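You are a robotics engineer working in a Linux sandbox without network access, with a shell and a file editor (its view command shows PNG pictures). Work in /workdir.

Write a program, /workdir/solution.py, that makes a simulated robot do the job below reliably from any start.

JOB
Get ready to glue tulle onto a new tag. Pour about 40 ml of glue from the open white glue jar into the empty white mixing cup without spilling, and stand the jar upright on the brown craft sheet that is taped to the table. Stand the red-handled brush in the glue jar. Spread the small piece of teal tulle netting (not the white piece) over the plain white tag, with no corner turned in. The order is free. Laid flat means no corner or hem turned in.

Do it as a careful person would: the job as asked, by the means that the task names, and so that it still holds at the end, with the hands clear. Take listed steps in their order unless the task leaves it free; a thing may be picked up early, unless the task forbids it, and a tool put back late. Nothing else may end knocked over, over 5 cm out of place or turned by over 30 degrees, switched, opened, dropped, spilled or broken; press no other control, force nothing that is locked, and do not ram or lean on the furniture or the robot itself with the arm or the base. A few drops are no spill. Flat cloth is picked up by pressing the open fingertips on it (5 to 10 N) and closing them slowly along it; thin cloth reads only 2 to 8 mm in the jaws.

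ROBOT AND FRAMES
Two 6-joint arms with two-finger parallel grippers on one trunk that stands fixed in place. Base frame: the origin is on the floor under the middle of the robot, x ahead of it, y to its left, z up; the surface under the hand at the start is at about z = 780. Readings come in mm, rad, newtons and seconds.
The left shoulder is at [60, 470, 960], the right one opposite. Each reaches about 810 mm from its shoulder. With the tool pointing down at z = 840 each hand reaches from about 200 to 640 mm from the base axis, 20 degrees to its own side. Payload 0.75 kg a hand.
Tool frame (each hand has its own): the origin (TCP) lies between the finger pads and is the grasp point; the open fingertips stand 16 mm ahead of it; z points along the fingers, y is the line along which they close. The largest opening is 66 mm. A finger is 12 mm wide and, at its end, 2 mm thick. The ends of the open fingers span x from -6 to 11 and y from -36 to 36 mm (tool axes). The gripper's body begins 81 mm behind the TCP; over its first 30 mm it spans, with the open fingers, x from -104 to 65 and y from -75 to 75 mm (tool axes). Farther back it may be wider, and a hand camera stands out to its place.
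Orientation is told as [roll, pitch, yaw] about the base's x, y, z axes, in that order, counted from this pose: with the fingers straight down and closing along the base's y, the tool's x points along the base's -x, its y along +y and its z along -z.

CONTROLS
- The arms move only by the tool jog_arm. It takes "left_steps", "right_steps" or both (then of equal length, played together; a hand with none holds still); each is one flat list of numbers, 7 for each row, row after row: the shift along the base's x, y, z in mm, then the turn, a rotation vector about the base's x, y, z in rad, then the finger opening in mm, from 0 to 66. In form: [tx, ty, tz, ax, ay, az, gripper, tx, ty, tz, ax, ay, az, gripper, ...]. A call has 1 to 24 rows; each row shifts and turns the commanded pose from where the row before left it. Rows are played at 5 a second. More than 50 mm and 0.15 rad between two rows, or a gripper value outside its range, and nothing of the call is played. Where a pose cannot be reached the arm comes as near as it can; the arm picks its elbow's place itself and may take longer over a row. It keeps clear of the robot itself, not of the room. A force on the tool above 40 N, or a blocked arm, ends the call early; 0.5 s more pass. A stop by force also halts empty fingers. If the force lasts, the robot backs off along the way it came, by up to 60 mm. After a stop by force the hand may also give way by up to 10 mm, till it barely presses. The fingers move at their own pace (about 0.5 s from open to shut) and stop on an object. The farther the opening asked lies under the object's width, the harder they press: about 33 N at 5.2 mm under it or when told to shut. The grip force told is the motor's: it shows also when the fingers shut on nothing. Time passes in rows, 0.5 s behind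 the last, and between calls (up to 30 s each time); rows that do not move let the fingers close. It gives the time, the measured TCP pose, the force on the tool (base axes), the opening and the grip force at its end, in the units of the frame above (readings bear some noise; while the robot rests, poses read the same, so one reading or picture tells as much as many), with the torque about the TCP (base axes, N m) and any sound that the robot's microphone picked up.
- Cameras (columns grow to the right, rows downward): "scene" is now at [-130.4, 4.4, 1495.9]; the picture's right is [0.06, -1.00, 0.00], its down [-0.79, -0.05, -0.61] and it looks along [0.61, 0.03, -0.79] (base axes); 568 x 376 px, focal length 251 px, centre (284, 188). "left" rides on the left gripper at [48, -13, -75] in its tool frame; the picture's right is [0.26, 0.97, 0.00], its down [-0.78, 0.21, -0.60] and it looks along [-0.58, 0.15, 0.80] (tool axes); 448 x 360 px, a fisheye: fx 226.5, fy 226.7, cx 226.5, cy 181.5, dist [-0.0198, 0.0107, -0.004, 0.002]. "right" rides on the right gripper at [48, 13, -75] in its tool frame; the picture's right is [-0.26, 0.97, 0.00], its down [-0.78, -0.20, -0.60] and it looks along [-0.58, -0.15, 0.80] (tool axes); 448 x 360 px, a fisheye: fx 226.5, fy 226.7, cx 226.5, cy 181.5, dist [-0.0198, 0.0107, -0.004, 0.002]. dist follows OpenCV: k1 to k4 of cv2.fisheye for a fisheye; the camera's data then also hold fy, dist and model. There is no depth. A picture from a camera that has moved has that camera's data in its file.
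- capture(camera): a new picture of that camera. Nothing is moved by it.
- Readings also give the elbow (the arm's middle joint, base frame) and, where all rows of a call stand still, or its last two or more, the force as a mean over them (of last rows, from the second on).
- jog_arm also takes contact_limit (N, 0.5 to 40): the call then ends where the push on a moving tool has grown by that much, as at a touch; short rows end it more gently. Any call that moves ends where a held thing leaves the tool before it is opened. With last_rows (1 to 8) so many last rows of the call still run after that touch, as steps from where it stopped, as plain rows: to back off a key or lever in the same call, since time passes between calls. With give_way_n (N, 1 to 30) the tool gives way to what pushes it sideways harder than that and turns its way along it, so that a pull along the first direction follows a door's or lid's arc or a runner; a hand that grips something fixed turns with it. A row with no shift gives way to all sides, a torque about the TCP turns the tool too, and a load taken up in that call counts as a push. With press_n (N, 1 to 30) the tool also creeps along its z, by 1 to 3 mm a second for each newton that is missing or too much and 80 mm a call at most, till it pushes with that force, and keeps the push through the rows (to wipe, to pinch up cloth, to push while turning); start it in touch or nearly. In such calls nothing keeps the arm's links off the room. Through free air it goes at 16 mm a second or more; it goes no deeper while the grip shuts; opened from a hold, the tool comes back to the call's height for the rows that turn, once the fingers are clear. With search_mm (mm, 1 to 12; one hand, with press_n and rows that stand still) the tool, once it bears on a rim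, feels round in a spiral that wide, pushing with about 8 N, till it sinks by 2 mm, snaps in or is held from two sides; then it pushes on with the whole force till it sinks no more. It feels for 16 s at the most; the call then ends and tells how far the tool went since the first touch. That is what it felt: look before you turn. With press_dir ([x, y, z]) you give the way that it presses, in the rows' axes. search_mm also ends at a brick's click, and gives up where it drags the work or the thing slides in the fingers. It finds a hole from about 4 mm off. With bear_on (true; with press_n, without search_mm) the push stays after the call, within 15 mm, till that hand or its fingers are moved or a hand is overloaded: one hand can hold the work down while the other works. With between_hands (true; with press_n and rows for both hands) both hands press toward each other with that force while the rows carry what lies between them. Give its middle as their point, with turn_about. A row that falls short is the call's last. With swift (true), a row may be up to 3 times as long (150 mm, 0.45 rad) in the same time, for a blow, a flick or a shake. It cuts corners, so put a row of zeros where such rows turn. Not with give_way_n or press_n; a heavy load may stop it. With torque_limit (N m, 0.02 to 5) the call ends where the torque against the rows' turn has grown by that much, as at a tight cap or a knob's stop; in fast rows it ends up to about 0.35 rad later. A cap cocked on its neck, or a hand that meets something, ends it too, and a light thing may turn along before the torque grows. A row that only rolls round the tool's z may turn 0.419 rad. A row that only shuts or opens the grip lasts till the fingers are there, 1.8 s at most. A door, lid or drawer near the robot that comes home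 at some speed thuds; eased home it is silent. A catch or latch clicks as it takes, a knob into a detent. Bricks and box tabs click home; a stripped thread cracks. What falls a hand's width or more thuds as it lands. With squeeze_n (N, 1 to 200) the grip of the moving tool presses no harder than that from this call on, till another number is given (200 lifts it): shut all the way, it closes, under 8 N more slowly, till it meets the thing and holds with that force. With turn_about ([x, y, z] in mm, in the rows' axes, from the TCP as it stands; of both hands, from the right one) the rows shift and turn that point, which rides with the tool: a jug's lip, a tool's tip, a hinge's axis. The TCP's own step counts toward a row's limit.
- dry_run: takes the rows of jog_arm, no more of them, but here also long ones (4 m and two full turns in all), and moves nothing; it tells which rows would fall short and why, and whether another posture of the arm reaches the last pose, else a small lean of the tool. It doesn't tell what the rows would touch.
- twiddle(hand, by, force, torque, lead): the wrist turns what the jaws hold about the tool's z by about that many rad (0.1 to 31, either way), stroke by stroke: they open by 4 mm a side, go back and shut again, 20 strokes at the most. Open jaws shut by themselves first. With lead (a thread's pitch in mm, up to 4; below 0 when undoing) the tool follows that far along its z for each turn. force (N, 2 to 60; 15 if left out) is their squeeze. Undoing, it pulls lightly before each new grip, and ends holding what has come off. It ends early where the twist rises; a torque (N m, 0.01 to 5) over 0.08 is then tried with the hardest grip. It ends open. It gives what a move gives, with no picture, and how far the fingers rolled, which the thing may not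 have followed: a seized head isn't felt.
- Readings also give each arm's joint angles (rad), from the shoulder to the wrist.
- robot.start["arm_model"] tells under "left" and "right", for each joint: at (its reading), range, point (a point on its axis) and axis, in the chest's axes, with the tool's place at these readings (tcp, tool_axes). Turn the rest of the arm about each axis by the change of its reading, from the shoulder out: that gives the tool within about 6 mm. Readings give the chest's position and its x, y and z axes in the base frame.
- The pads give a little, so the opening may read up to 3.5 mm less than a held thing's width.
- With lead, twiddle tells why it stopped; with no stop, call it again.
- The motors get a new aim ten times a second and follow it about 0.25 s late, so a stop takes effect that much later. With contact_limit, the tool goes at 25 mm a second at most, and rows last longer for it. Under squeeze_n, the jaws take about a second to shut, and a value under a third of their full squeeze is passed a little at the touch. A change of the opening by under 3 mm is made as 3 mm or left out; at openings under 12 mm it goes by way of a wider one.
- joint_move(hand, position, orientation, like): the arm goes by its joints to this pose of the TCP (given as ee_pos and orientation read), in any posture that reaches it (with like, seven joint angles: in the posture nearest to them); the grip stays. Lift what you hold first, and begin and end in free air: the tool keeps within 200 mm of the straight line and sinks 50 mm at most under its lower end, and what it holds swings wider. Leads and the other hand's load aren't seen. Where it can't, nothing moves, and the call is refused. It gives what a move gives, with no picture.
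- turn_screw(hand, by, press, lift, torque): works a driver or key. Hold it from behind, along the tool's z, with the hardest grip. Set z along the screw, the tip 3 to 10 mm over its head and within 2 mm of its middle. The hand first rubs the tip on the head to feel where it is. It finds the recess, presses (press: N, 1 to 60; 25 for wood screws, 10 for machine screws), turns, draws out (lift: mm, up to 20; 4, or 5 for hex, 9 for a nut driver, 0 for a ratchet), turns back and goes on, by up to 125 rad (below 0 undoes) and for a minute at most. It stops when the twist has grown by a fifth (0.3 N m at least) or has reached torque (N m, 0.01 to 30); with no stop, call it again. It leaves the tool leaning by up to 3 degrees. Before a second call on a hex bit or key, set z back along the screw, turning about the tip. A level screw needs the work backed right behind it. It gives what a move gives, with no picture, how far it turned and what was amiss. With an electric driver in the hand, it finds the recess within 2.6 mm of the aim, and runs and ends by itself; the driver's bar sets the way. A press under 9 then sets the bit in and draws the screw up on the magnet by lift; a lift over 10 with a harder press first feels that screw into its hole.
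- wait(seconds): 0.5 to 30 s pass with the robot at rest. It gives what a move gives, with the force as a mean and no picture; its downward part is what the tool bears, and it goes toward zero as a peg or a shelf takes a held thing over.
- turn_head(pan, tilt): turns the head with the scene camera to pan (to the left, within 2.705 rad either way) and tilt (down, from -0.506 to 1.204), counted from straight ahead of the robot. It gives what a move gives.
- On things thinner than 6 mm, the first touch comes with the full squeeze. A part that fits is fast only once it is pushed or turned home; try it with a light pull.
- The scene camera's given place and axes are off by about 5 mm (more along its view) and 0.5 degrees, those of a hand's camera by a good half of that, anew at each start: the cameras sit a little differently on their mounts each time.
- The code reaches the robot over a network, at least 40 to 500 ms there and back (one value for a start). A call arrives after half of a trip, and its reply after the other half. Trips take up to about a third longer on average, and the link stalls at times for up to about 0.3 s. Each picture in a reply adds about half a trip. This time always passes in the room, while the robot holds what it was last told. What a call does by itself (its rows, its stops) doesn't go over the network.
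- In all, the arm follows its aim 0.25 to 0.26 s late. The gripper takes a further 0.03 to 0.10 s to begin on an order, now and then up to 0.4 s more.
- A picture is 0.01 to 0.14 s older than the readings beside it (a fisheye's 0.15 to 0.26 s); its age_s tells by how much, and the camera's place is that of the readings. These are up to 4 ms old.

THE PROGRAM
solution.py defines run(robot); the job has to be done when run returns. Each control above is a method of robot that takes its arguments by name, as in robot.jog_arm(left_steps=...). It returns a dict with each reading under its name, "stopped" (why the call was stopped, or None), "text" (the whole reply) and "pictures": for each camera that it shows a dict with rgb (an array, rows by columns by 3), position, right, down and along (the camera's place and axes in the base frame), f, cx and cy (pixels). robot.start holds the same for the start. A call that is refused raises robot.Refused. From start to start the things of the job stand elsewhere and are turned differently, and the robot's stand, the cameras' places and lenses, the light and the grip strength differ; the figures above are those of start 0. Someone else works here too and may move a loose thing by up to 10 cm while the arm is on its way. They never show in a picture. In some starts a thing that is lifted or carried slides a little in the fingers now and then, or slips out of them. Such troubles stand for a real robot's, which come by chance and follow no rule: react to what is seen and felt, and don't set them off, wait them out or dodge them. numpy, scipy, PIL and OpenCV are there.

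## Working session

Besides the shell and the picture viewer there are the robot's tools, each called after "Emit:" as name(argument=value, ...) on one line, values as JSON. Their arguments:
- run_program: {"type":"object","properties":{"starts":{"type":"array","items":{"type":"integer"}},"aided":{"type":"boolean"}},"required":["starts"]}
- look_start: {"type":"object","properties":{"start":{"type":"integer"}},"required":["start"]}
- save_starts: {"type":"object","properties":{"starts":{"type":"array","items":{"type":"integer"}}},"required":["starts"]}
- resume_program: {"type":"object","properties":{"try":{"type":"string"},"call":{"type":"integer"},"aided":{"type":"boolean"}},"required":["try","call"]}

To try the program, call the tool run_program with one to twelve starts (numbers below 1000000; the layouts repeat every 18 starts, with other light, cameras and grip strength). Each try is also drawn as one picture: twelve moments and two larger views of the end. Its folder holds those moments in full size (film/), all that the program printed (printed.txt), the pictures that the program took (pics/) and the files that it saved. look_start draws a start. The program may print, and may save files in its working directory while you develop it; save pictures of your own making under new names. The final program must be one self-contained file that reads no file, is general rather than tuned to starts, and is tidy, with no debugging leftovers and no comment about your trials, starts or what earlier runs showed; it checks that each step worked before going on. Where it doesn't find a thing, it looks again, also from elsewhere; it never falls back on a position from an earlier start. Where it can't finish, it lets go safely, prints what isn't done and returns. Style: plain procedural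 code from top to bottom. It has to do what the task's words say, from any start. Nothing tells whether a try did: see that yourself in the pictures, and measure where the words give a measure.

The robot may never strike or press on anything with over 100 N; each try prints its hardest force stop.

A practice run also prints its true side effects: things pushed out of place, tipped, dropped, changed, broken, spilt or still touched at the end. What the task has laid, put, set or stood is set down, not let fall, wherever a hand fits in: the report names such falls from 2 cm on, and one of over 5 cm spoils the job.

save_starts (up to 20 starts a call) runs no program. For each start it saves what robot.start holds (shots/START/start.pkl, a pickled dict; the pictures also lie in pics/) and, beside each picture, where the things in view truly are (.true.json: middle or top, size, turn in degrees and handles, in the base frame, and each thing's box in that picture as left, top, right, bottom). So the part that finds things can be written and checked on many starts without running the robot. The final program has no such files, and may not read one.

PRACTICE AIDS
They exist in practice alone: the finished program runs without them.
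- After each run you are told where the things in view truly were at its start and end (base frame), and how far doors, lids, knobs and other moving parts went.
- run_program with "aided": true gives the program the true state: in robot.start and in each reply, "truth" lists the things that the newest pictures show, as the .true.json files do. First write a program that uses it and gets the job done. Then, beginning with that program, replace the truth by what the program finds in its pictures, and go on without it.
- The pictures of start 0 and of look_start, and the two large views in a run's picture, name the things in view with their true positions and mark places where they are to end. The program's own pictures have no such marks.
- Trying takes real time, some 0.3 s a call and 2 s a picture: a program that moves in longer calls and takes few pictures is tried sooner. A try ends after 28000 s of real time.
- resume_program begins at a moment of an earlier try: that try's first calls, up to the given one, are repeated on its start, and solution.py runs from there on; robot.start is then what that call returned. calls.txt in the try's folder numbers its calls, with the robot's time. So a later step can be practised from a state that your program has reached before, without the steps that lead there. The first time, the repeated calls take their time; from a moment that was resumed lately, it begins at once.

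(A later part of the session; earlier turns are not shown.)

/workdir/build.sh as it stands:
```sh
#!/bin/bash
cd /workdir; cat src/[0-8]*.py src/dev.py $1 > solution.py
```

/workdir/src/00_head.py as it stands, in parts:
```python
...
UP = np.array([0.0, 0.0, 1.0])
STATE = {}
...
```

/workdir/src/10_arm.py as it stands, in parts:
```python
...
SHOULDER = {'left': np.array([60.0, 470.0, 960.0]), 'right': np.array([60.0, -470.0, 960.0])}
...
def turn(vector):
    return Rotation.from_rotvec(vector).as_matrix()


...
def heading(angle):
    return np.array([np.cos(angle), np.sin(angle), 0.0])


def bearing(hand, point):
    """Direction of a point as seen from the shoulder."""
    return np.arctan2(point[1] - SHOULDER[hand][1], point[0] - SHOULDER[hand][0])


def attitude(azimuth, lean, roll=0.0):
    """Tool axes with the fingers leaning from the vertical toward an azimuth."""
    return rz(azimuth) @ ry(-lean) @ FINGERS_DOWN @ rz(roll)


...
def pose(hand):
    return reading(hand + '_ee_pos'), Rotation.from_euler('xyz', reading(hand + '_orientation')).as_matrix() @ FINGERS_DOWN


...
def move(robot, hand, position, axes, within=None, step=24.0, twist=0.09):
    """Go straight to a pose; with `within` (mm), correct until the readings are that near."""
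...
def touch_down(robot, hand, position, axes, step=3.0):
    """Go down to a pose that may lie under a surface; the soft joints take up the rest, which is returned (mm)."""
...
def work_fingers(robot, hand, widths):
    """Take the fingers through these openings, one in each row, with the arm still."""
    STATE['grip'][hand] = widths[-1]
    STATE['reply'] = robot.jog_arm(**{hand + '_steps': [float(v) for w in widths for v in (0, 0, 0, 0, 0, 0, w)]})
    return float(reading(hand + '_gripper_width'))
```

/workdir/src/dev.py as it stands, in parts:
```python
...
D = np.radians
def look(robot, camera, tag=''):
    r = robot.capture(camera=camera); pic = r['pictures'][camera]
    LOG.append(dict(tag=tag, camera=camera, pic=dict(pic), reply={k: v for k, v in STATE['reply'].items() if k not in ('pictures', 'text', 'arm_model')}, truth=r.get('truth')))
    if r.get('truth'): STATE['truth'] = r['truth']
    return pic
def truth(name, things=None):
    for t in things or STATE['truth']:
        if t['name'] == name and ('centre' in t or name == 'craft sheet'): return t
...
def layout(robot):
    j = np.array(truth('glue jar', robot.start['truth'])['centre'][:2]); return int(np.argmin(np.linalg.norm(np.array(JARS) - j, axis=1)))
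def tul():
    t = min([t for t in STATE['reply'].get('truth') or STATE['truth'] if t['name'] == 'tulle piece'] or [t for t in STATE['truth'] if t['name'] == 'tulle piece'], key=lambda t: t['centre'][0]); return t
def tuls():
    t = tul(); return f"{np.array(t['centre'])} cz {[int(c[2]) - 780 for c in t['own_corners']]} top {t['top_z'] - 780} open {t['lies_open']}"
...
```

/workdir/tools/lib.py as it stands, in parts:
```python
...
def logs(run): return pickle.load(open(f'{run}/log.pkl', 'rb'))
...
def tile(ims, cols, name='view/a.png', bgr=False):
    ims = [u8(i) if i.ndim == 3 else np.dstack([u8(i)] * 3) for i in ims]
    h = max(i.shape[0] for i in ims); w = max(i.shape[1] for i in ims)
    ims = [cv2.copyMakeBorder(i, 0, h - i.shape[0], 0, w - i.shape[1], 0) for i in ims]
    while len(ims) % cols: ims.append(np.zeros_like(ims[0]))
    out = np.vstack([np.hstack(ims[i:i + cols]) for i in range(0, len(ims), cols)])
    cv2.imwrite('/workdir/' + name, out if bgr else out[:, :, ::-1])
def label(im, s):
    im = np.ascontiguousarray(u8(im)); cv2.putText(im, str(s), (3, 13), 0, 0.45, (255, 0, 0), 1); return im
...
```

```bash
cd /workdir && cat src/20_cam.py src/30_rings.py src/dev.py tools/lib.py tools/showlog.py
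```

```text
# ---------------------------------------------------------------- pictures

def look(robot, camera):
    return robot.capture(camera=camera)['pictures'][camera]


def project(picture, points):
    """Pixels (column, row) of points in the base frame."""
    d = np.asarray(points, float) - picture['position']
    x, y, z = d @ picture['right'], d @ picture['down'], d @ picture['along']
    if 'dist' in picture:
        off = np.hypot(x, y) + 1e-9
        angle = np.arctan2(off, z)
        scale = angle * np.polyval([*picture['dist'][::-1], 1.0], angle ** 2) / off
    else:
        scale = 1 / np.maximum(z, 1e-6)
    return np.stack([picture['cx'] + picture['f'] * x * scale,
                     picture['cy'] + picture.get('fy', picture['f']) * y * scale], -1)


def rays(picture, pixels):
    """Unit directions, in the base frame, of pixels."""
    pixels = np.asarray(pixels, float)
    x = (pixels[..., 0] - picture['cx']) / picture['f']
    y = (pixels[..., 1] - picture['cy']) / picture.get('fy', picture['f'])
    off = np.hypot(x, y) + 1e-9
    angle = off if 'dist' in picture else np.arctan(off)
    for _ in range(6 if 'dist' in picture else 0):
        angle = off / np.polyval([*picture['dist'][::-1], 1.0], angle ** 2)
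    local = np.stack([x / off * np.sin(angle), y / off * np.sin(angle), np.cos(angle)], -1)
    return local @ np.array([picture['right'], picture['down'], picture['along']])


def sample(picture, points, image=None):
    """The picture's values at a 2-D array of points; NaN outside the picture."""
    image = picture['rgb'] if image is None else image
    pixels = project(picture, points).astype(np.float32)
    return cv2.remap(image.astype(np.float32), pixels[..., 0], pixels[..., 1], cv2.INTER_LINEAR,
                     borderMode=cv2.BORDER_CONSTANT, borderValue=[np.nan] * 3)


def grid(middle, half, cell, height):
    """Points of a level square round `middle`; x grows with the column, y with the row."""
    steps = np.arange(-half, half + cell / 2, cell)
    x, y = np.meshgrid(middle[0] + steps, middle[1] + steps)
    return np.dstack([x, y, np.full_like(x, height)])


# ---------------------------------------------------------------- round rims

def circle(middle, radius, normal=UP, count=72):
    """Points of circles: one row for each angle, one column for each radius."""
    across = unit(np.cross(normal, [0.3, 0.9, 0.1]))
    angles = np.arange(count) * 2 * np.pi / count
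    spokes = np.outer(np.cos(angles), across) + np.outer(np.sin(angles), np.cross(normal, across))
    return middle + spokes[:, None, :] * np.atleast_1d(radius)[None, :, None]


def on_plane(picture, points, through, normal=UP):
    """Where the lines of sight to the points cross a plane."""
    sight = points - picture['position']
    return picture['position'] + sight * ((through - picture['position']) @ normal / (sight @ normal))[..., None]


def brightness(picture):
    """Logarithm of the grey value; NaN on the black robot."""
    grey = cv2.GaussianBlur(picture['rgb'].astype(np.float32).mean(2), (0, 0), 0.7)
    return np.log(grey + 25)


def fit_ring(picture, guess, radius, search, normal=UP):
    """Middle of a rim of known radius that is darker inside, and the share of it that shows."""
    image = brightness(picture)
    depth = np.linalg.norm(guess - picture['position'])
    cell = max(0.5, 0.8 * depth / picture['f'])
    across = unit(np.cross(normal, [0.3, 0.9, 0.1]))
    along = np.cross(normal, across)
    steps = np.arange(-search - 1.4 * radius, search + 1.4 * radius, cell)
    flat = sample(picture, guess + steps[None, :, None] * across + steps[:, None, None] * along, image)
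    slope_y, slope_x = (np.nan_to_num(g) / cell for g in np.gradient(flat))
    size = np.hypot(slope_x, slope_y) + 0.03
    slope_x, slope_y = slope_x / size, slope_y / size
    best = -1, guess
    for scale in np.exp(np.arange(-0.2, 0.201, 0.025)):
        reach = int(1.3 * radius / cell)
        y, x = np.mgrid[-reach:reach + 1, -reach:reach + 1] * cell
        r = np.hypot(x, y) + 1e-6
        band = np.exp(-0.5 * ((r - radius * scale) / max(0.8, cell)) ** 2)
        band /= band.sum()
        score = (cv2.filter2D(slope_x, -1, band * x / r, borderType=cv2.BORDER_CONSTANT)
                 + cv2.filter2D(slope_y, -1, band * y / r, borderType=cv2.BORDER_CONSTANT))
        score[np.hypot(steps[:, None], steps[None, :]) > search] = -1
        row, column = np.unravel_index(score.argmax(), score.shape)
        if score[row, column] > best[0]:
            seen = guess + steps[column] * across + steps[row] * along
            best = score[row, column], picture['position'] + (seen - picture['position']) / scale
    return best[1], best[0]


def fit_crust(picture, guess, normal=UP, search=4.0):
    """Middle of the beaded ring of dried glue on the jar's lip, and how clearly it stands out."""
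    image = np.log(picture['rgb'].astype(np.float32).mean(2) + 25)
    radii = np.arange(15, 33, 0.15)
    middle, angles = np.array(guess, float), np.arange(256) * 2 * np.pi / 256
    spokes = circle(np.zeros(3), 1.0, normal, 4)[:, 0]
    for reach in (search, 1.5, 0.6):
        polar = sample(picture, circle(middle, radii, normal, 256), image)
        polar = np.nan_to_num(polar, nan=5.0)
        ripple = gaussian_filter1d(polar, 1.0, 0, mode='wrap') - gaussian_filter1d(polar, 2.0, 0, mode='wrap')
        ripple = gaussian_filter1d(np.sqrt(gaussian_filter1d(ripple ** 2, 3, 0, mode='wrap')), 1.5, 1)
        ripple /= ripple + np.percentile(ripple, 93)
        best = None
        for u in np.linspace(-reach, reach, 13):
            for v in np.linspace(-reach, reach, 13):
                shift = np.round((u * np.cos(angles) + v * np.sin(angles)) / 0.15).astype(int)
                profile = np.take_along_axis(ripple, np.clip(np.arange(30, 90) + shift[:, None], 0, len(radii) - 1), 1).mean(0)
                if best is None or profile.max() > best[0].max():
                    best = profile, u, v
        profile = best[0]
        weight = np.maximum(profile - (0.7 * profile.max() + 0.3 * np.median(profile)), 0)
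        radius = weight @ radii[30:90] / weight.sum()
        middle = picture['position'] + (middle + best[1] * spokes[0] + best[2] * spokes[1] - picture['position']) * CRUST_RADIUS / radius
    return middle, profile.max() - np.median(profile)


import pickle
LOG = []
np.set_printoptions(precision=1, suppress=True, linewidth=200)
D = np.radians
def look(robot, camera, tag=''):
    r = robot.capture(camera=camera); pic = r['pictures'][camera]
    LOG.append(dict(tag=tag, camera=camera, pic=dict(pic), reply={k: v for k, v in STATE['reply'].items() if k not in ('pictures', 'text', 'arm_model')}, truth=r.get('truth')))
    if r.get('truth'): STATE['truth'] = r['truth']
    return pic
def truth(name, things=None):
    for t in things or STATE['truth']:
        if t['name'] == name and ('centre' in t or name == 'craft sheet'): return t
def begin(robot):
    STATE.update(reply=robot.start, grip={h: 66.0 if robot.start[h + '_gripper_width'] > 62 else (0.0 if robot.start[h + '_grip_force'] > 3 else robot.start[h + '_gripper_width']) for h in SHOULDER}, lag={h: np.zeros(6) for h in SHOULDER}, truth=robot.start.get('truth'))
def show(hand, tag='', goal=None):
    p, R = pose(hand)
    print(tag, 't', STATE['reply']['t'], 'p', p, '' if goal is None else f'err {p - goal[0]} {np.degrees(turn_of(R @ goal[1].T))}', 'q', np.degrees(joints(hand)).round(), 'F', reading(hand + '_contact_force'), 'w', reading(hand + '_gripper_width'), reading(hand + '_grip_force'), STATE['reply']['stopped'] or '')
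def run(robot):
    import sys
    keep = sys.stdout; sys.stdout = open('dev.txt', 'w')
    begin(robot)
    try:
        trial(robot)
    finally:
        sys.stdout.close(); sys.stdout = keep
        pickle.dump(LOG, open('log.pkl', 'wb'))
JARS = [[492.0, 261.0], [459.0, 446.0], [502.0, 291.0], [483.0, 422.0], [504.0, 298.0], [394.0, 213.0], [405.0, 181.0], [437.0, 342.0], [487.0, 345.0], [499.0, 396.0], [419.0, 249.0], [423.0, 470.0], [388.0, 258.0], [421.0, 244.0], [463.0, 307.0], [443.0, 182.0], [463.0, 259.0], [511.0, 201.0]]
def layout(robot):
    j = np.array(truth('glue jar', robot.start['truth'])['centre'][:2]); return int(np.argmin(np.linalg.norm(np.array(JARS) - j, axis=1)))
def tul():
    t = min([t for t in STATE['reply'].get('truth') or STATE['truth'] if t['name'] == 'tulle piece'] or [t for t in STATE['truth'] if t['name'] == 'tulle piece'], key=lambda t: t['centre'][0]); return t
def tuls():
    t = tul(); return f"{np.array(t['centre'])} cz {[int(c[2]) - 780 for c in t['own_corners']]} top {t['top_z'] - 780} open {t['lies_open']}"
def tulle_az():
    k = np.array(tul()['own_corners']); d = k[1] - k[0] + k[2] - k[3]; return np.arctan2(d[1], d[0])
import glob, pickle, sys, os, json
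for f in sorted(glob.glob('/workdir/src/[0-9]*.py')): exec(compile(open(f).read(), f, 'exec'))
np.set_printoptions(precision=1, suppress=True, linewidth=200)
D = np.radians
def logs(run): return pickle.load(open(f'{run}/log.pkl', 'rb'))
def rpose(r, h): return np.array(r[h + '_ee_pos'], float), Rotation.from_euler('xyz', r[h + '_orientation']).as_matrix() @ FINGERS_DOWN
def tr(e, name):
    for t in e['truth'] or []:
        if t['name'] == name and ('centre' in t or name == 'craft sheet'): return t
def u8(a): return np.clip(np.nan_to_num(a), 0, 255).astype(np.uint8)
def tile(ims, cols, name='view/a.png', bgr=False):
    ims = [u8(i) if i.ndim == 3 else np.dstack([u8(i)] * 3) for i in ims]
    h = max(i.shape[0] for i in ims); w = max(i.shape[1] for i in ims)
    ims = [cv2.copyMakeBorder(i, 0, h - i.shape[0], 0, w - i.shape[1], 0) for i in ims]
    while len(ims) % cols: ims.append(np.zeros_like(ims[0]))
    out = np.vstack([np.hstack(ims[i:i + cols]) for i in range(0, len(ims), cols)])
    cv2.imwrite('/workdir/' + name, out if bgr else out[:, :, ::-1])
def label(im, s):
    im = np.ascontiguousarray(u8(im)); cv2.putText(im, str(s), (3, 13), 0, 0.45, (255, 0, 0), 1); return im
def dots(im, uv, col=(255, 0, 0), r=1):
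    for u in np.reshape(uv, (-1, 2)):
        if np.isfinite(u).all() and np.abs(u).max() < 5000: cv2.circle(im, (int(round(u[0] * 16)), int(round(u[1] * 16))), int(r * 16), col, -1, cv2.LINE_AA, 4)
    return im
exec(open('/workdir/tools/lib.py').read())
# showlog.py run cols scale [tag regex] [slice]
import re
L=[(i,e) for i,e in enumerate(logs(sys.argv[1])) if len(sys.argv)<5 or re.search(sys.argv[4],e['tag'] or e['camera'])]
if len(sys.argv)>5: L=eval('L['+sys.argv[5]+']')
sc=float(sys.argv[3])
tile([label(cv2.resize(e['pic']['rgb'],None,fx=sc,fy=sc,interpolation=cv2.INTER_AREA if sc<1 else cv2.INTER_CUBIC),f"{i} {e['tag']} t={e['reply']['t']}") for i,e in L],int(sys.argv[2]))
```

```bash
cd /workdir && cat tools/e4.py tools/e8.py; ls runs; ls runs/009* | head -40
```

```text
def jar_pose(lip, az, tilt, held):
    RJ = rz(az) @ ry(tilt); o = lip - RJ @ [25, 0, 0]
    return o + RJ @ held[0], RJ @ held[1]
def lip_height(tilt):
    return 831 + 12 + np.interp(np.degrees(tilt), [0, 30, 45, 60, 75, 90], [85, 66, 42, 27, 17, 10])
def trial(robot):
    jar = np.array(truth('glue jar')['centre']); jar[2] = 865
    cup = np.array(truth('mixing cup')['centre'])
    move(robot, 'right', [300, -400, 1050], attitude(0, 0))
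    az = bearing('left', jar) - D(70)
    R = attitude(az, D(45), np.pi); u = heading(az)
    move(robot, 'left', jar + UP * 150, R)
    for dz in (60, 25):
        g = jar + UP * dz - 5 * u, R
        move(robot, 'left', *g, within=1.5); show('left', 'over', g)
        pic = look(robot, 'left', 'jar')
        c, s = fit_ring(pic, jar, 23, 25); jar, s2 = fit_crust(pic, on_plane(pic, c, jar)); print(jar, s, s2)
    g = jar - 5 * u, R
    move(robot, 'left', *g, within=1.5, step=8); show('left', 'at', g)
    pic = look(robot, 'left', 'at'); jar, s2 = fit_crust(pic, jar); print(jar, s2)
    grip(robot, 'left', 0, 5); show('left', 'gripped')
    pic = look(robot, 'left', 'held'); jar, s2 = fit_crust(pic, jar); print(jar, s2, truth('glue jar'))
    p, R = pose('left'); held = rz(-az) @ (p - jar), rz(-az) @ R
    print('held', held[0])
    move(robot, 'left', p + UP * 70, R, step=12); show('left', 'lifted')
    pic = look(robot, 'left', 'lifted'); p, R = pose('left'); c, s2 = fit_crust(pic, p - rz(az) @ held[0]); print(rz(-az) @ (p - c), s2, truth('glue jar'))
    az = bearing('left', cup) - D(70); u = heading(az)
    lip = lambda t: np.r_[cup[:2], lip_height(t)] - 8 * u
    move(robot, 'left', *jar_pose(lip(0), az, 0, held), step=15, within=3); look(robot, 'left', 'tilt0')
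    last = 0
    for deg in (15, 30, 40, 45, 50, 54, 58, 62, 66, 70, 70, 74, 74, 78, 78, 78, 60, 30, 0):
        ts = np.linspace(last, D(deg), 2 + int(abs(D(deg) - last) / 0.04))[1:]; last = D(deg)
        follow(robot, 'left', [jar_pose(lip(t), az, t, held) for t in ts]); show('left', f'tilt {deg}', jar_pose(lip(last), az, last, held))
        look(robot, 'left', f'tilt{deg}'); print('   ', truth('glue jar'))
        if deg == 74: look(robot, 'scene')
    p, R = pose('left')
    move(robot, 'left', p - 70 * u, R); look(robot, 'left', 'after')
def reach(h, c, az):
    return next(D(l) for l in range(0, 70, 2) if np.linalg.norm(c + UP * 30 - 216 * attitude(az, D(l))[:, 2] - SHOULDER[h]) < 590)
def trial(robot):
    h, opening, shut, mode = {1: ('left', 30, 0, 'r'), 6: ('left', 44, 0, 'r'), 7: ('left', 30, 5, 'r'), 10: ('left', 44, 6, 'r'), 13: ('left', 30, 0, 'w'), 14: ('left', 44, 0, 'w'),
        3: ('left', 36, 0, 'r'), 2: ('left', 36, 0, 'r'), 11: ('right', 24, 0, 'w'), 12: ('right', 36, 0, 'w')}[layout(robot)]
    o = 'right' if h == 'left' else 'left'
    move(robot, o, [300, SHOULDER[o][1], 1050], attitude(0, 0)); STATE['reply'] = robot.turn_head(pan=0, tilt=0.9); look(robot, 'scene')
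    c = np.array(tul()['centre']); c[2] = 781; tag = np.array(truth('white chipboard tag')['centre']) if h == 'left' else c + [-30, -60, 0]
    az = bearing(h, c) if mode == 'r' else tulle_az() + (h == 'right') * np.pi
    lean = reach(h, c, az); R = attitude(az, lean); tip = 16 * R[:, 2] - UP * 6 * np.sin(lean); print('L', layout(robot), h, 'lean', round(np.degrees(lean)), 'opening', opening, shut, mode)
    STATE['grip'][h] = opening
    move(robot, h, c - tip + UP * 120, R); move(robot, h, c - tip + UP * 20, R, within=3, step=15)
    s = touch_down(robot, h, c - tip - UP * 12, R); z = pose(h)[0][2]
    w = work_fingers(robot, h, [w for w in np.arange(opening - 4, shut + 3, -4) for _ in (0, 1)] + [shut] * 4); look(robot, h, 'shut'); print(f' shut {s:.0f} w {w}', tuls())
    p = pose(h)[0]
    move(robot, h, p + UP * 50, R, step=6, within=5); look(robot, h, 'lift'); print(' lift', reading(h + '_gripper_width'), tuls())
    if tul()['centre'][2] < 800: return
    g = tag - tip; g[2] = z + 4
    move(robot, h, g + UP * 45, R, step=15, within=3)
    move(robot, h, g, R, step=4, within=2)
    work_fingers(robot, h, list(np.arange(shut + 6, opening + 1, 5)) + [opening] * 2); print(' open', tuls())
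    move(robot, h, g + UP * 50, R, step=6); look(robot, h, 'up'); print(' PLACED', tuls())
    c = np.array(tul()['centre']); c[2] = 781; STATE['grip'][h] = 14; g = c - tip; g[2] = z
    move(robot, h, g + UP * 18, R, within=2, step=8)
    touch_down(robot, h, g - UP * 5, R)
    work_fingers(robot, h, list(np.arange(18, 55, 4)) + [54] * 2)
    move(robot, h, g + UP * 50, R, step=6); look(robot, h, 'spread'); print(' SPREAD', tuls(), 'tag moved', np.array(truth('white chipboard tag')['centre']) - tag if h == 'left' else '')
002_start0
003_start0
004_start0
004_start1
005_start0
006_start0
007_start0
007_start2
007_start3
008_start0
008_start2
008_start3
008_start6
009_start1
009_start10
009_start11
009_start12
009_start13
009_start14
009_start2
009_start3
009_start6
009_start7
runs/009_start1:
calls.txt
dev.txt
film
film.png
log.pkl
pics
printed.txt
solution.py

runs/009_start10:
calls.txt
dev.txt
film
film.png
log.pkl
pics
printed.txt
solution.py

runs/009_start11:
calls.txt
dev.txt
film
film.png
log.pkl
pics
printed.txt
solution.py

runs/009_start12:
calls.txt
dev.txt
film
film.png
log.pkl
pics
printed.txt
solution.py
```

View /workdir/start0/pics/000_scene.png

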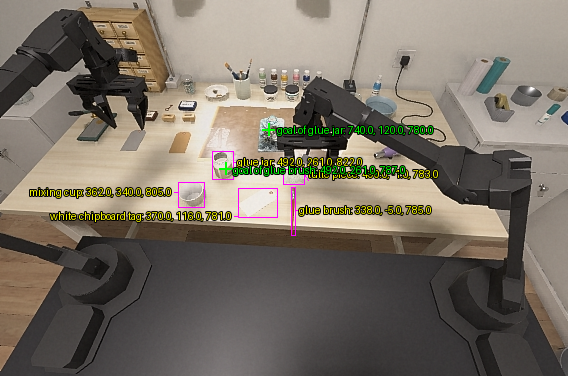

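```bash
cd /workdir && cat runs/009_*/dev.txt; cat runs/009_start1/printed.txt; python3 -c "
import json
d=json.load(open('shots/0/pics/000_scene.true.json')) if __import__('os').path.exists('shots/0/pics/000_scene.true.json') else None
print(json.dumps(d)[:4000])"; ls shots/0 shots/0/pics
```

```text
L 10 left lean 16 opening 44 6 r
 shut 13 w 5.4 [444. -55. 789.] cz [22, 9, 10, 20] top 23.0 open 0.51
 lift 5.8 [443. -55. 831.] cz [69, 30, 55, 37] top 70.0 open 0.56
 open [431. 107. 789.] cz [30, 4, 2, 10] top 30.0 open 0.79
 PLACED [431. 107. 789.] cz [30, 4, 2, 10] top 30.0 open 0.79
 SPREAD [418.  91. 789.] cz [39, 5, 2, 14] top 39.0 open 0.75 tag moved [0. 0. 0.]
L 11 right lean 0 opening 24 0 w
 shut 12 w 1.5 [ 440. -152.  786.] cz [4, 16, 3, 2] top 18.0 open 0.61
 lift 1.5 [ 441. -151.  832.] cz [55, 30, 44, 61] top 71.0 open 0.66
 open [ 409. -212.  785.] cz [15, 3, 3, 3] top 15.0 open 0.88
 PLACED [ 409. -212.  785.] cz [15, 3, 3, 3] top 15.0 open 0.88
 SPREAD [ 427. -209.  783.] cz [10, 3, 3, 2] top 11.0 open 0.94 tag moved 
L 12 right lean 0 opening 36 0 w
 shut 12 w 1.7 [ 443. -151.  791.] cz [26, 14, 7, 25] top 42.0 open 0.43
 lift 1.7 [ 443. -152.  836.] cz [73, 50, 41, 73] top 90.0 open 0.46
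 open [ 405. -215.  791.] cz [18, 12, 3, 22] top 37.0 open 0.64
 PLACED [ 404. -214.  791.] cz [14, 14, 6, 20] top 35.0 open 0.67
 SPREAD [ 420. -214.  792.] cz [26, 13, 7, 29] top 38.0 open 0.7 tag moved 
L 13 left lean 18 opening 30 0 w
 shut 17 w 0.0 [456. -55. 784.] cz [11, 0, 2, 9] top 11.0 open 0.96
 lift 0.0 [455. -54. 783.] cz [3, 2, 1, 3] top 12.0 open 0.99
L 14 left lean 18 opening 44 0 w
 shut 16 w 0.0 [459. -60. 783.] cz [3, 2, 1, 5] top 13.0 open 0.98
 lift 0.0 [459. -60. 783.] cz [1, 1, 1, 4] top 11.0 open 1.0
L 2 left lean 24 opening 36 0 r
 shut 14 w 0.0 [503. -46. 782.] cz [2, 0, 1, 3] top 9.0 open 1.0
 lift 0.0 [501. -43. 783.] cz [1, 0, 1, 3] top 8.0 open 0.99
L 3 left lean 40 opening 36 0 r
 shut 14 w 1.1 [ 434. -161.  785.] cz [14, 7, 1, 14] top 14.0 open 0.79
 lift 1.1 [ 434. -158.  831.] cz [62, 23, 50, 50] top 66.0 open 0.7
 open [343. 180. 786.] cz [11, 1, 2, 8] top 15.0 open 0.92
 PLACED [343. 180. 786.] cz [12, 1, 2, 8] top 15.0 open 0.91
 SPREAD [362. 188. 788.] cz [14, 2, 2, 33] top 33.0 open 0.87 tag moved [0. 0. 0.]
L 6 left lean 16 opening 44 0 r
 shut 13 w 1.6 [438. -56. 789.] cz [23, 1, 14, 5] top 25.0 open 0.5
 lift 1.6 [438. -55. 835.] cz [72, 42, 64, 29] top 73.0 open 0.48
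 open [366.  69. 790.] cz [27, 3, 4, 5] top 28.0 open 0.76
 PLACED [366.  69. 790.] cz [25, 7, 6, 5] top 26.0 open 0.76
 SPREAD [358.  61. 790.] cz [22, 31, 2, 10] top 31.0 open 0.81 tag moved [0. 0. 0.]
L 7 left lean 16 opening 30 5 r
 shut 11 w 5.2 [442. -54. 786.] cz [15, 0, 0, 25] top 25.0 open 0.71
 lift 5.2 [441. -52. 823.] cz [64, 20, 18, 50] top 66.0 open 0.65
 open [473. 199. 786.] cz [11, 2, 1, 9] top 19.0 open 0.89
 PLACED [473. 199. 786.] cz [11, 2, 1, 10] top 20.0 open 0.89
 SPREAD [489. 208. 785.] cz [9, 2, 1, 5] top 14.0 open 0.93 tag moved [ 2. -1.  0.]
Traceback (most recent call last):
  File "solution.py", line 326, in run
    trial(robot)
    ~~~~~^^^^^^^
  File "solution.py", line 346, in trial
    c = np.array(tul()['centre']); c[2] = 781; tag = np.array(truth('white chipboard tag')['centre']) if h == 'left' else c + [-30, -60, 0]
                                                              ~~~~~~~~~~~~~~~~~~~~~~~~~~~~^^^^^^^^^^
TypeError: 'NoneType' object is not subscriptable
{"time_s": 0.0, "things": [{"name": "glue jar", "centre": [492.0, 261.0, 822.0], "size": [68.0, 67.0, 85.0], "yaw": 80.0, "tilt": 0, "foot_top_z": [780.0, 865.0], "box": [212, 151, 233, 179]}, {"name": "mixing cup", "centre": [362.0, 340.0, 805.0], "size": [80.0, 78.0, 51.0], "yaw": 40.0, "tilt": 0, "foot_top_z": [780.0, 831.0], "box": [178, 182, 204, 207]}, {"name": "craft sheet", "top": [740.0, 120.0, 780.0], "size": [520.0, 340.0], "yaw": -90.0}, {"name": "glue brush", "centre": [338.0, -5.0, 785.0], "size": [11.0, 10.0, 185.0], "yaw": -90.0, "tilt": 91, "foot_top_z": [776.0, 793.0], "box": [291, 187, 295, 235]}, {"name": "tulle piece", "centre": [490.0, -1.0, 783.0], "corners": [[530.0, -34.0, 781.0], [518.0, 41.0, 782.0], [450.0, 30.0, 780.0], [461.0, -42.0, 781.0]], "top_z":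 789.0, "own_corners": [[450.0, 30.0, 780.0], [461.0, -42.0, 781.0], [530.0, -34.0, 781.0], [518.0, 41.0, 782.0]], "lies_open": 0.99, "box": [283, 169, 304, 184]}, {"name": "white chipboard tag", "top": [370.0, 116.0, 781.0], "size": [60.0, 110.0], "yaw": -138.0}, {"name": "white chipboard tag", "centre": [370.0, 116.0, 781.0], "size": [66.0, 132.0, 2.0], "yaw": -138.0, "tilt": 0, "foot_top_z": [780.0, 781.0], "box": [238, 188, 277, 217]}]}
shots/0:
pics
start.pkl

shots/0/pics:
000_left.json
000_left.png
000_left.true.json
000_right.json
000_right.png
000_right.true.json
000_scene.json
000_scene.png
000_scene.true.json
```

```bash
cd /workdir && cat > /tmp/v.py <<'E'
exec(open('/workdir/tools/lib.py').read())
ims=[]
for r in (11,7,6):
    for e in logs(f'runs/009_start{r}'):
        if e['tag'] in('shut','lift','up','spread'):
            ims.append(label(cv2.resize(e['pic']['rgb'][90:330,90:370],None,fx=1.3,fy=1.3,interpolation=cv2.INTER_CUBIC),f"{r} {e['tag']}"))
tile(ims,4)
E
python3 /tmp/v.py
```

```text
(no output)
```

View /workdir/view/a.png

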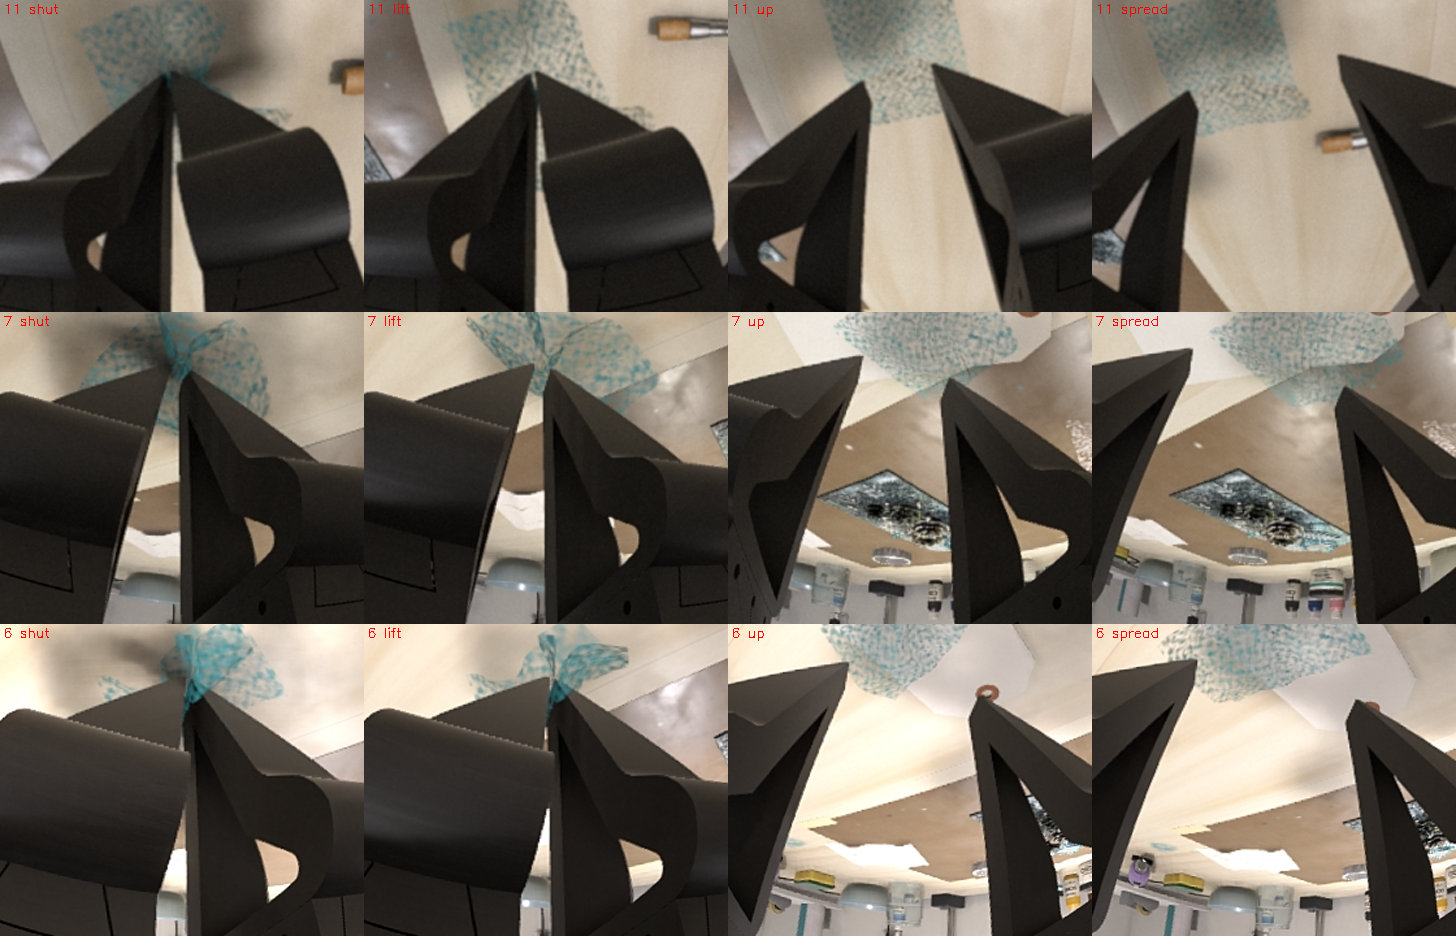

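```bash
cd /workdir && cat > tools/e9.py <<'E'
def reach(h, c, az):
    return next(D(l) for l in range(0, 70, 2) if np.linalg.norm(c + UP * 30 - 216 * attitude(az, D(l))[:, 2] - SHOULDER[h]) < 590)
def trial(robot):
    L = layout(robot)
    opening = {0: 16, 1: 20, 2: 24, 3: 20, 6: 12, 7: 16, 10: 20, 11: 24, 12: 16, 13: 24, 14: 14, 15: 18}[L]; h = 'left'; shut = 0
    tag = np.array(truth('white chipboard tag')['centre']) if truth('white chipboard tag') else None
    move(robot, 'right', [300, -470, 1050], attitude(0, 0)); STATE['reply'] = robot.turn_head(pan=0.1, tilt=0.9); look(robot, 'scene')
    if tag is None: tag = np.array(truth('white chipboard tag')['centre'])
    tilt = 0
    for attempt in range(5):
        c = np.array(tul()['centre']); c[2] = 781
        az = bearing(h, c); lean = reach(h, c, az); R = turn(heading(az) * D(tilt)) @ attitude(az, lean); tip = 16 * R[:, 2] - UP * 6 * np.sin(lean)
        STATE['grip'][h] = opening
        if attempt == 0: print('L', L, 'lean', round(np.degrees(lean)), 'opening', opening); move(robot, h, c - tip + UP * 120, R)
        move(robot, h, c - tip + UP * 20, R, within=3, step=15)
        s = touch_down(robot, h, c - tip - UP * 12, R); z = pose(h)[0][2]; look(robot, h, 'down'); c = np.array(tul()['centre'])
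        w = work_fingers(robot, h, [w for w in np.arange(opening - 4, shut + 3, -4) for _ in (0, 1)] + [shut] * 4); look(robot, h, 'shut')
        slid = (np.array(tul()['centre']) - c) @ heading(az + np.pi / 2)
        print(f' tilt {tilt} read {np.degrees(np.arcsin(pose(h)[1][2, 1])):.1f} short {s:.0f} w {w} slid {slid:.0f}', tuls())
        p = pose(h)[0]
        move(robot, h, p + UP * 40, R, step=6, within=5); look(robot, h, 'lift')
        if tul()['centre'][2] > 797: break
        tilt += -2.5 * np.sign(slid)
    else: return
    az = bearing(h, tag); R = turn(heading(az) * D(tilt)) @ attitude(az, lean); tip = 16 * R[:, 2] - UP * 6 * np.sin(lean)
    g = tag - tip; g[2] = z + 4
    move(robot, h, g + UP * 45, R, step=15, within=3)
    move(robot, h, g, R, step=4, within=2)
    work_fingers(robot, h, list(np.arange(shut + 6, opening + 1, 5)) + [opening] * 2)
    move(robot, h, g + UP * 50, R, step=6); look(robot, h, 'up'); print(' PLACED', tuls())
    c = np.array(tul()['centre']); c[2] = 781; STATE['grip'][h] = 0; g = c - tip; g[2] = z
    move(robot, h, g + UP * 22, R, within=2, step=8)
    touch_down(robot, h, g - UP * 8, R); robot.wait(seconds=2)
    move(robot, h, g + UP * 50, R, step=6); look(robot, h, 'pressed'); print(' PRESSED', tuls())
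E
./build.sh tools/e9.py
```

```text
(no output)
```

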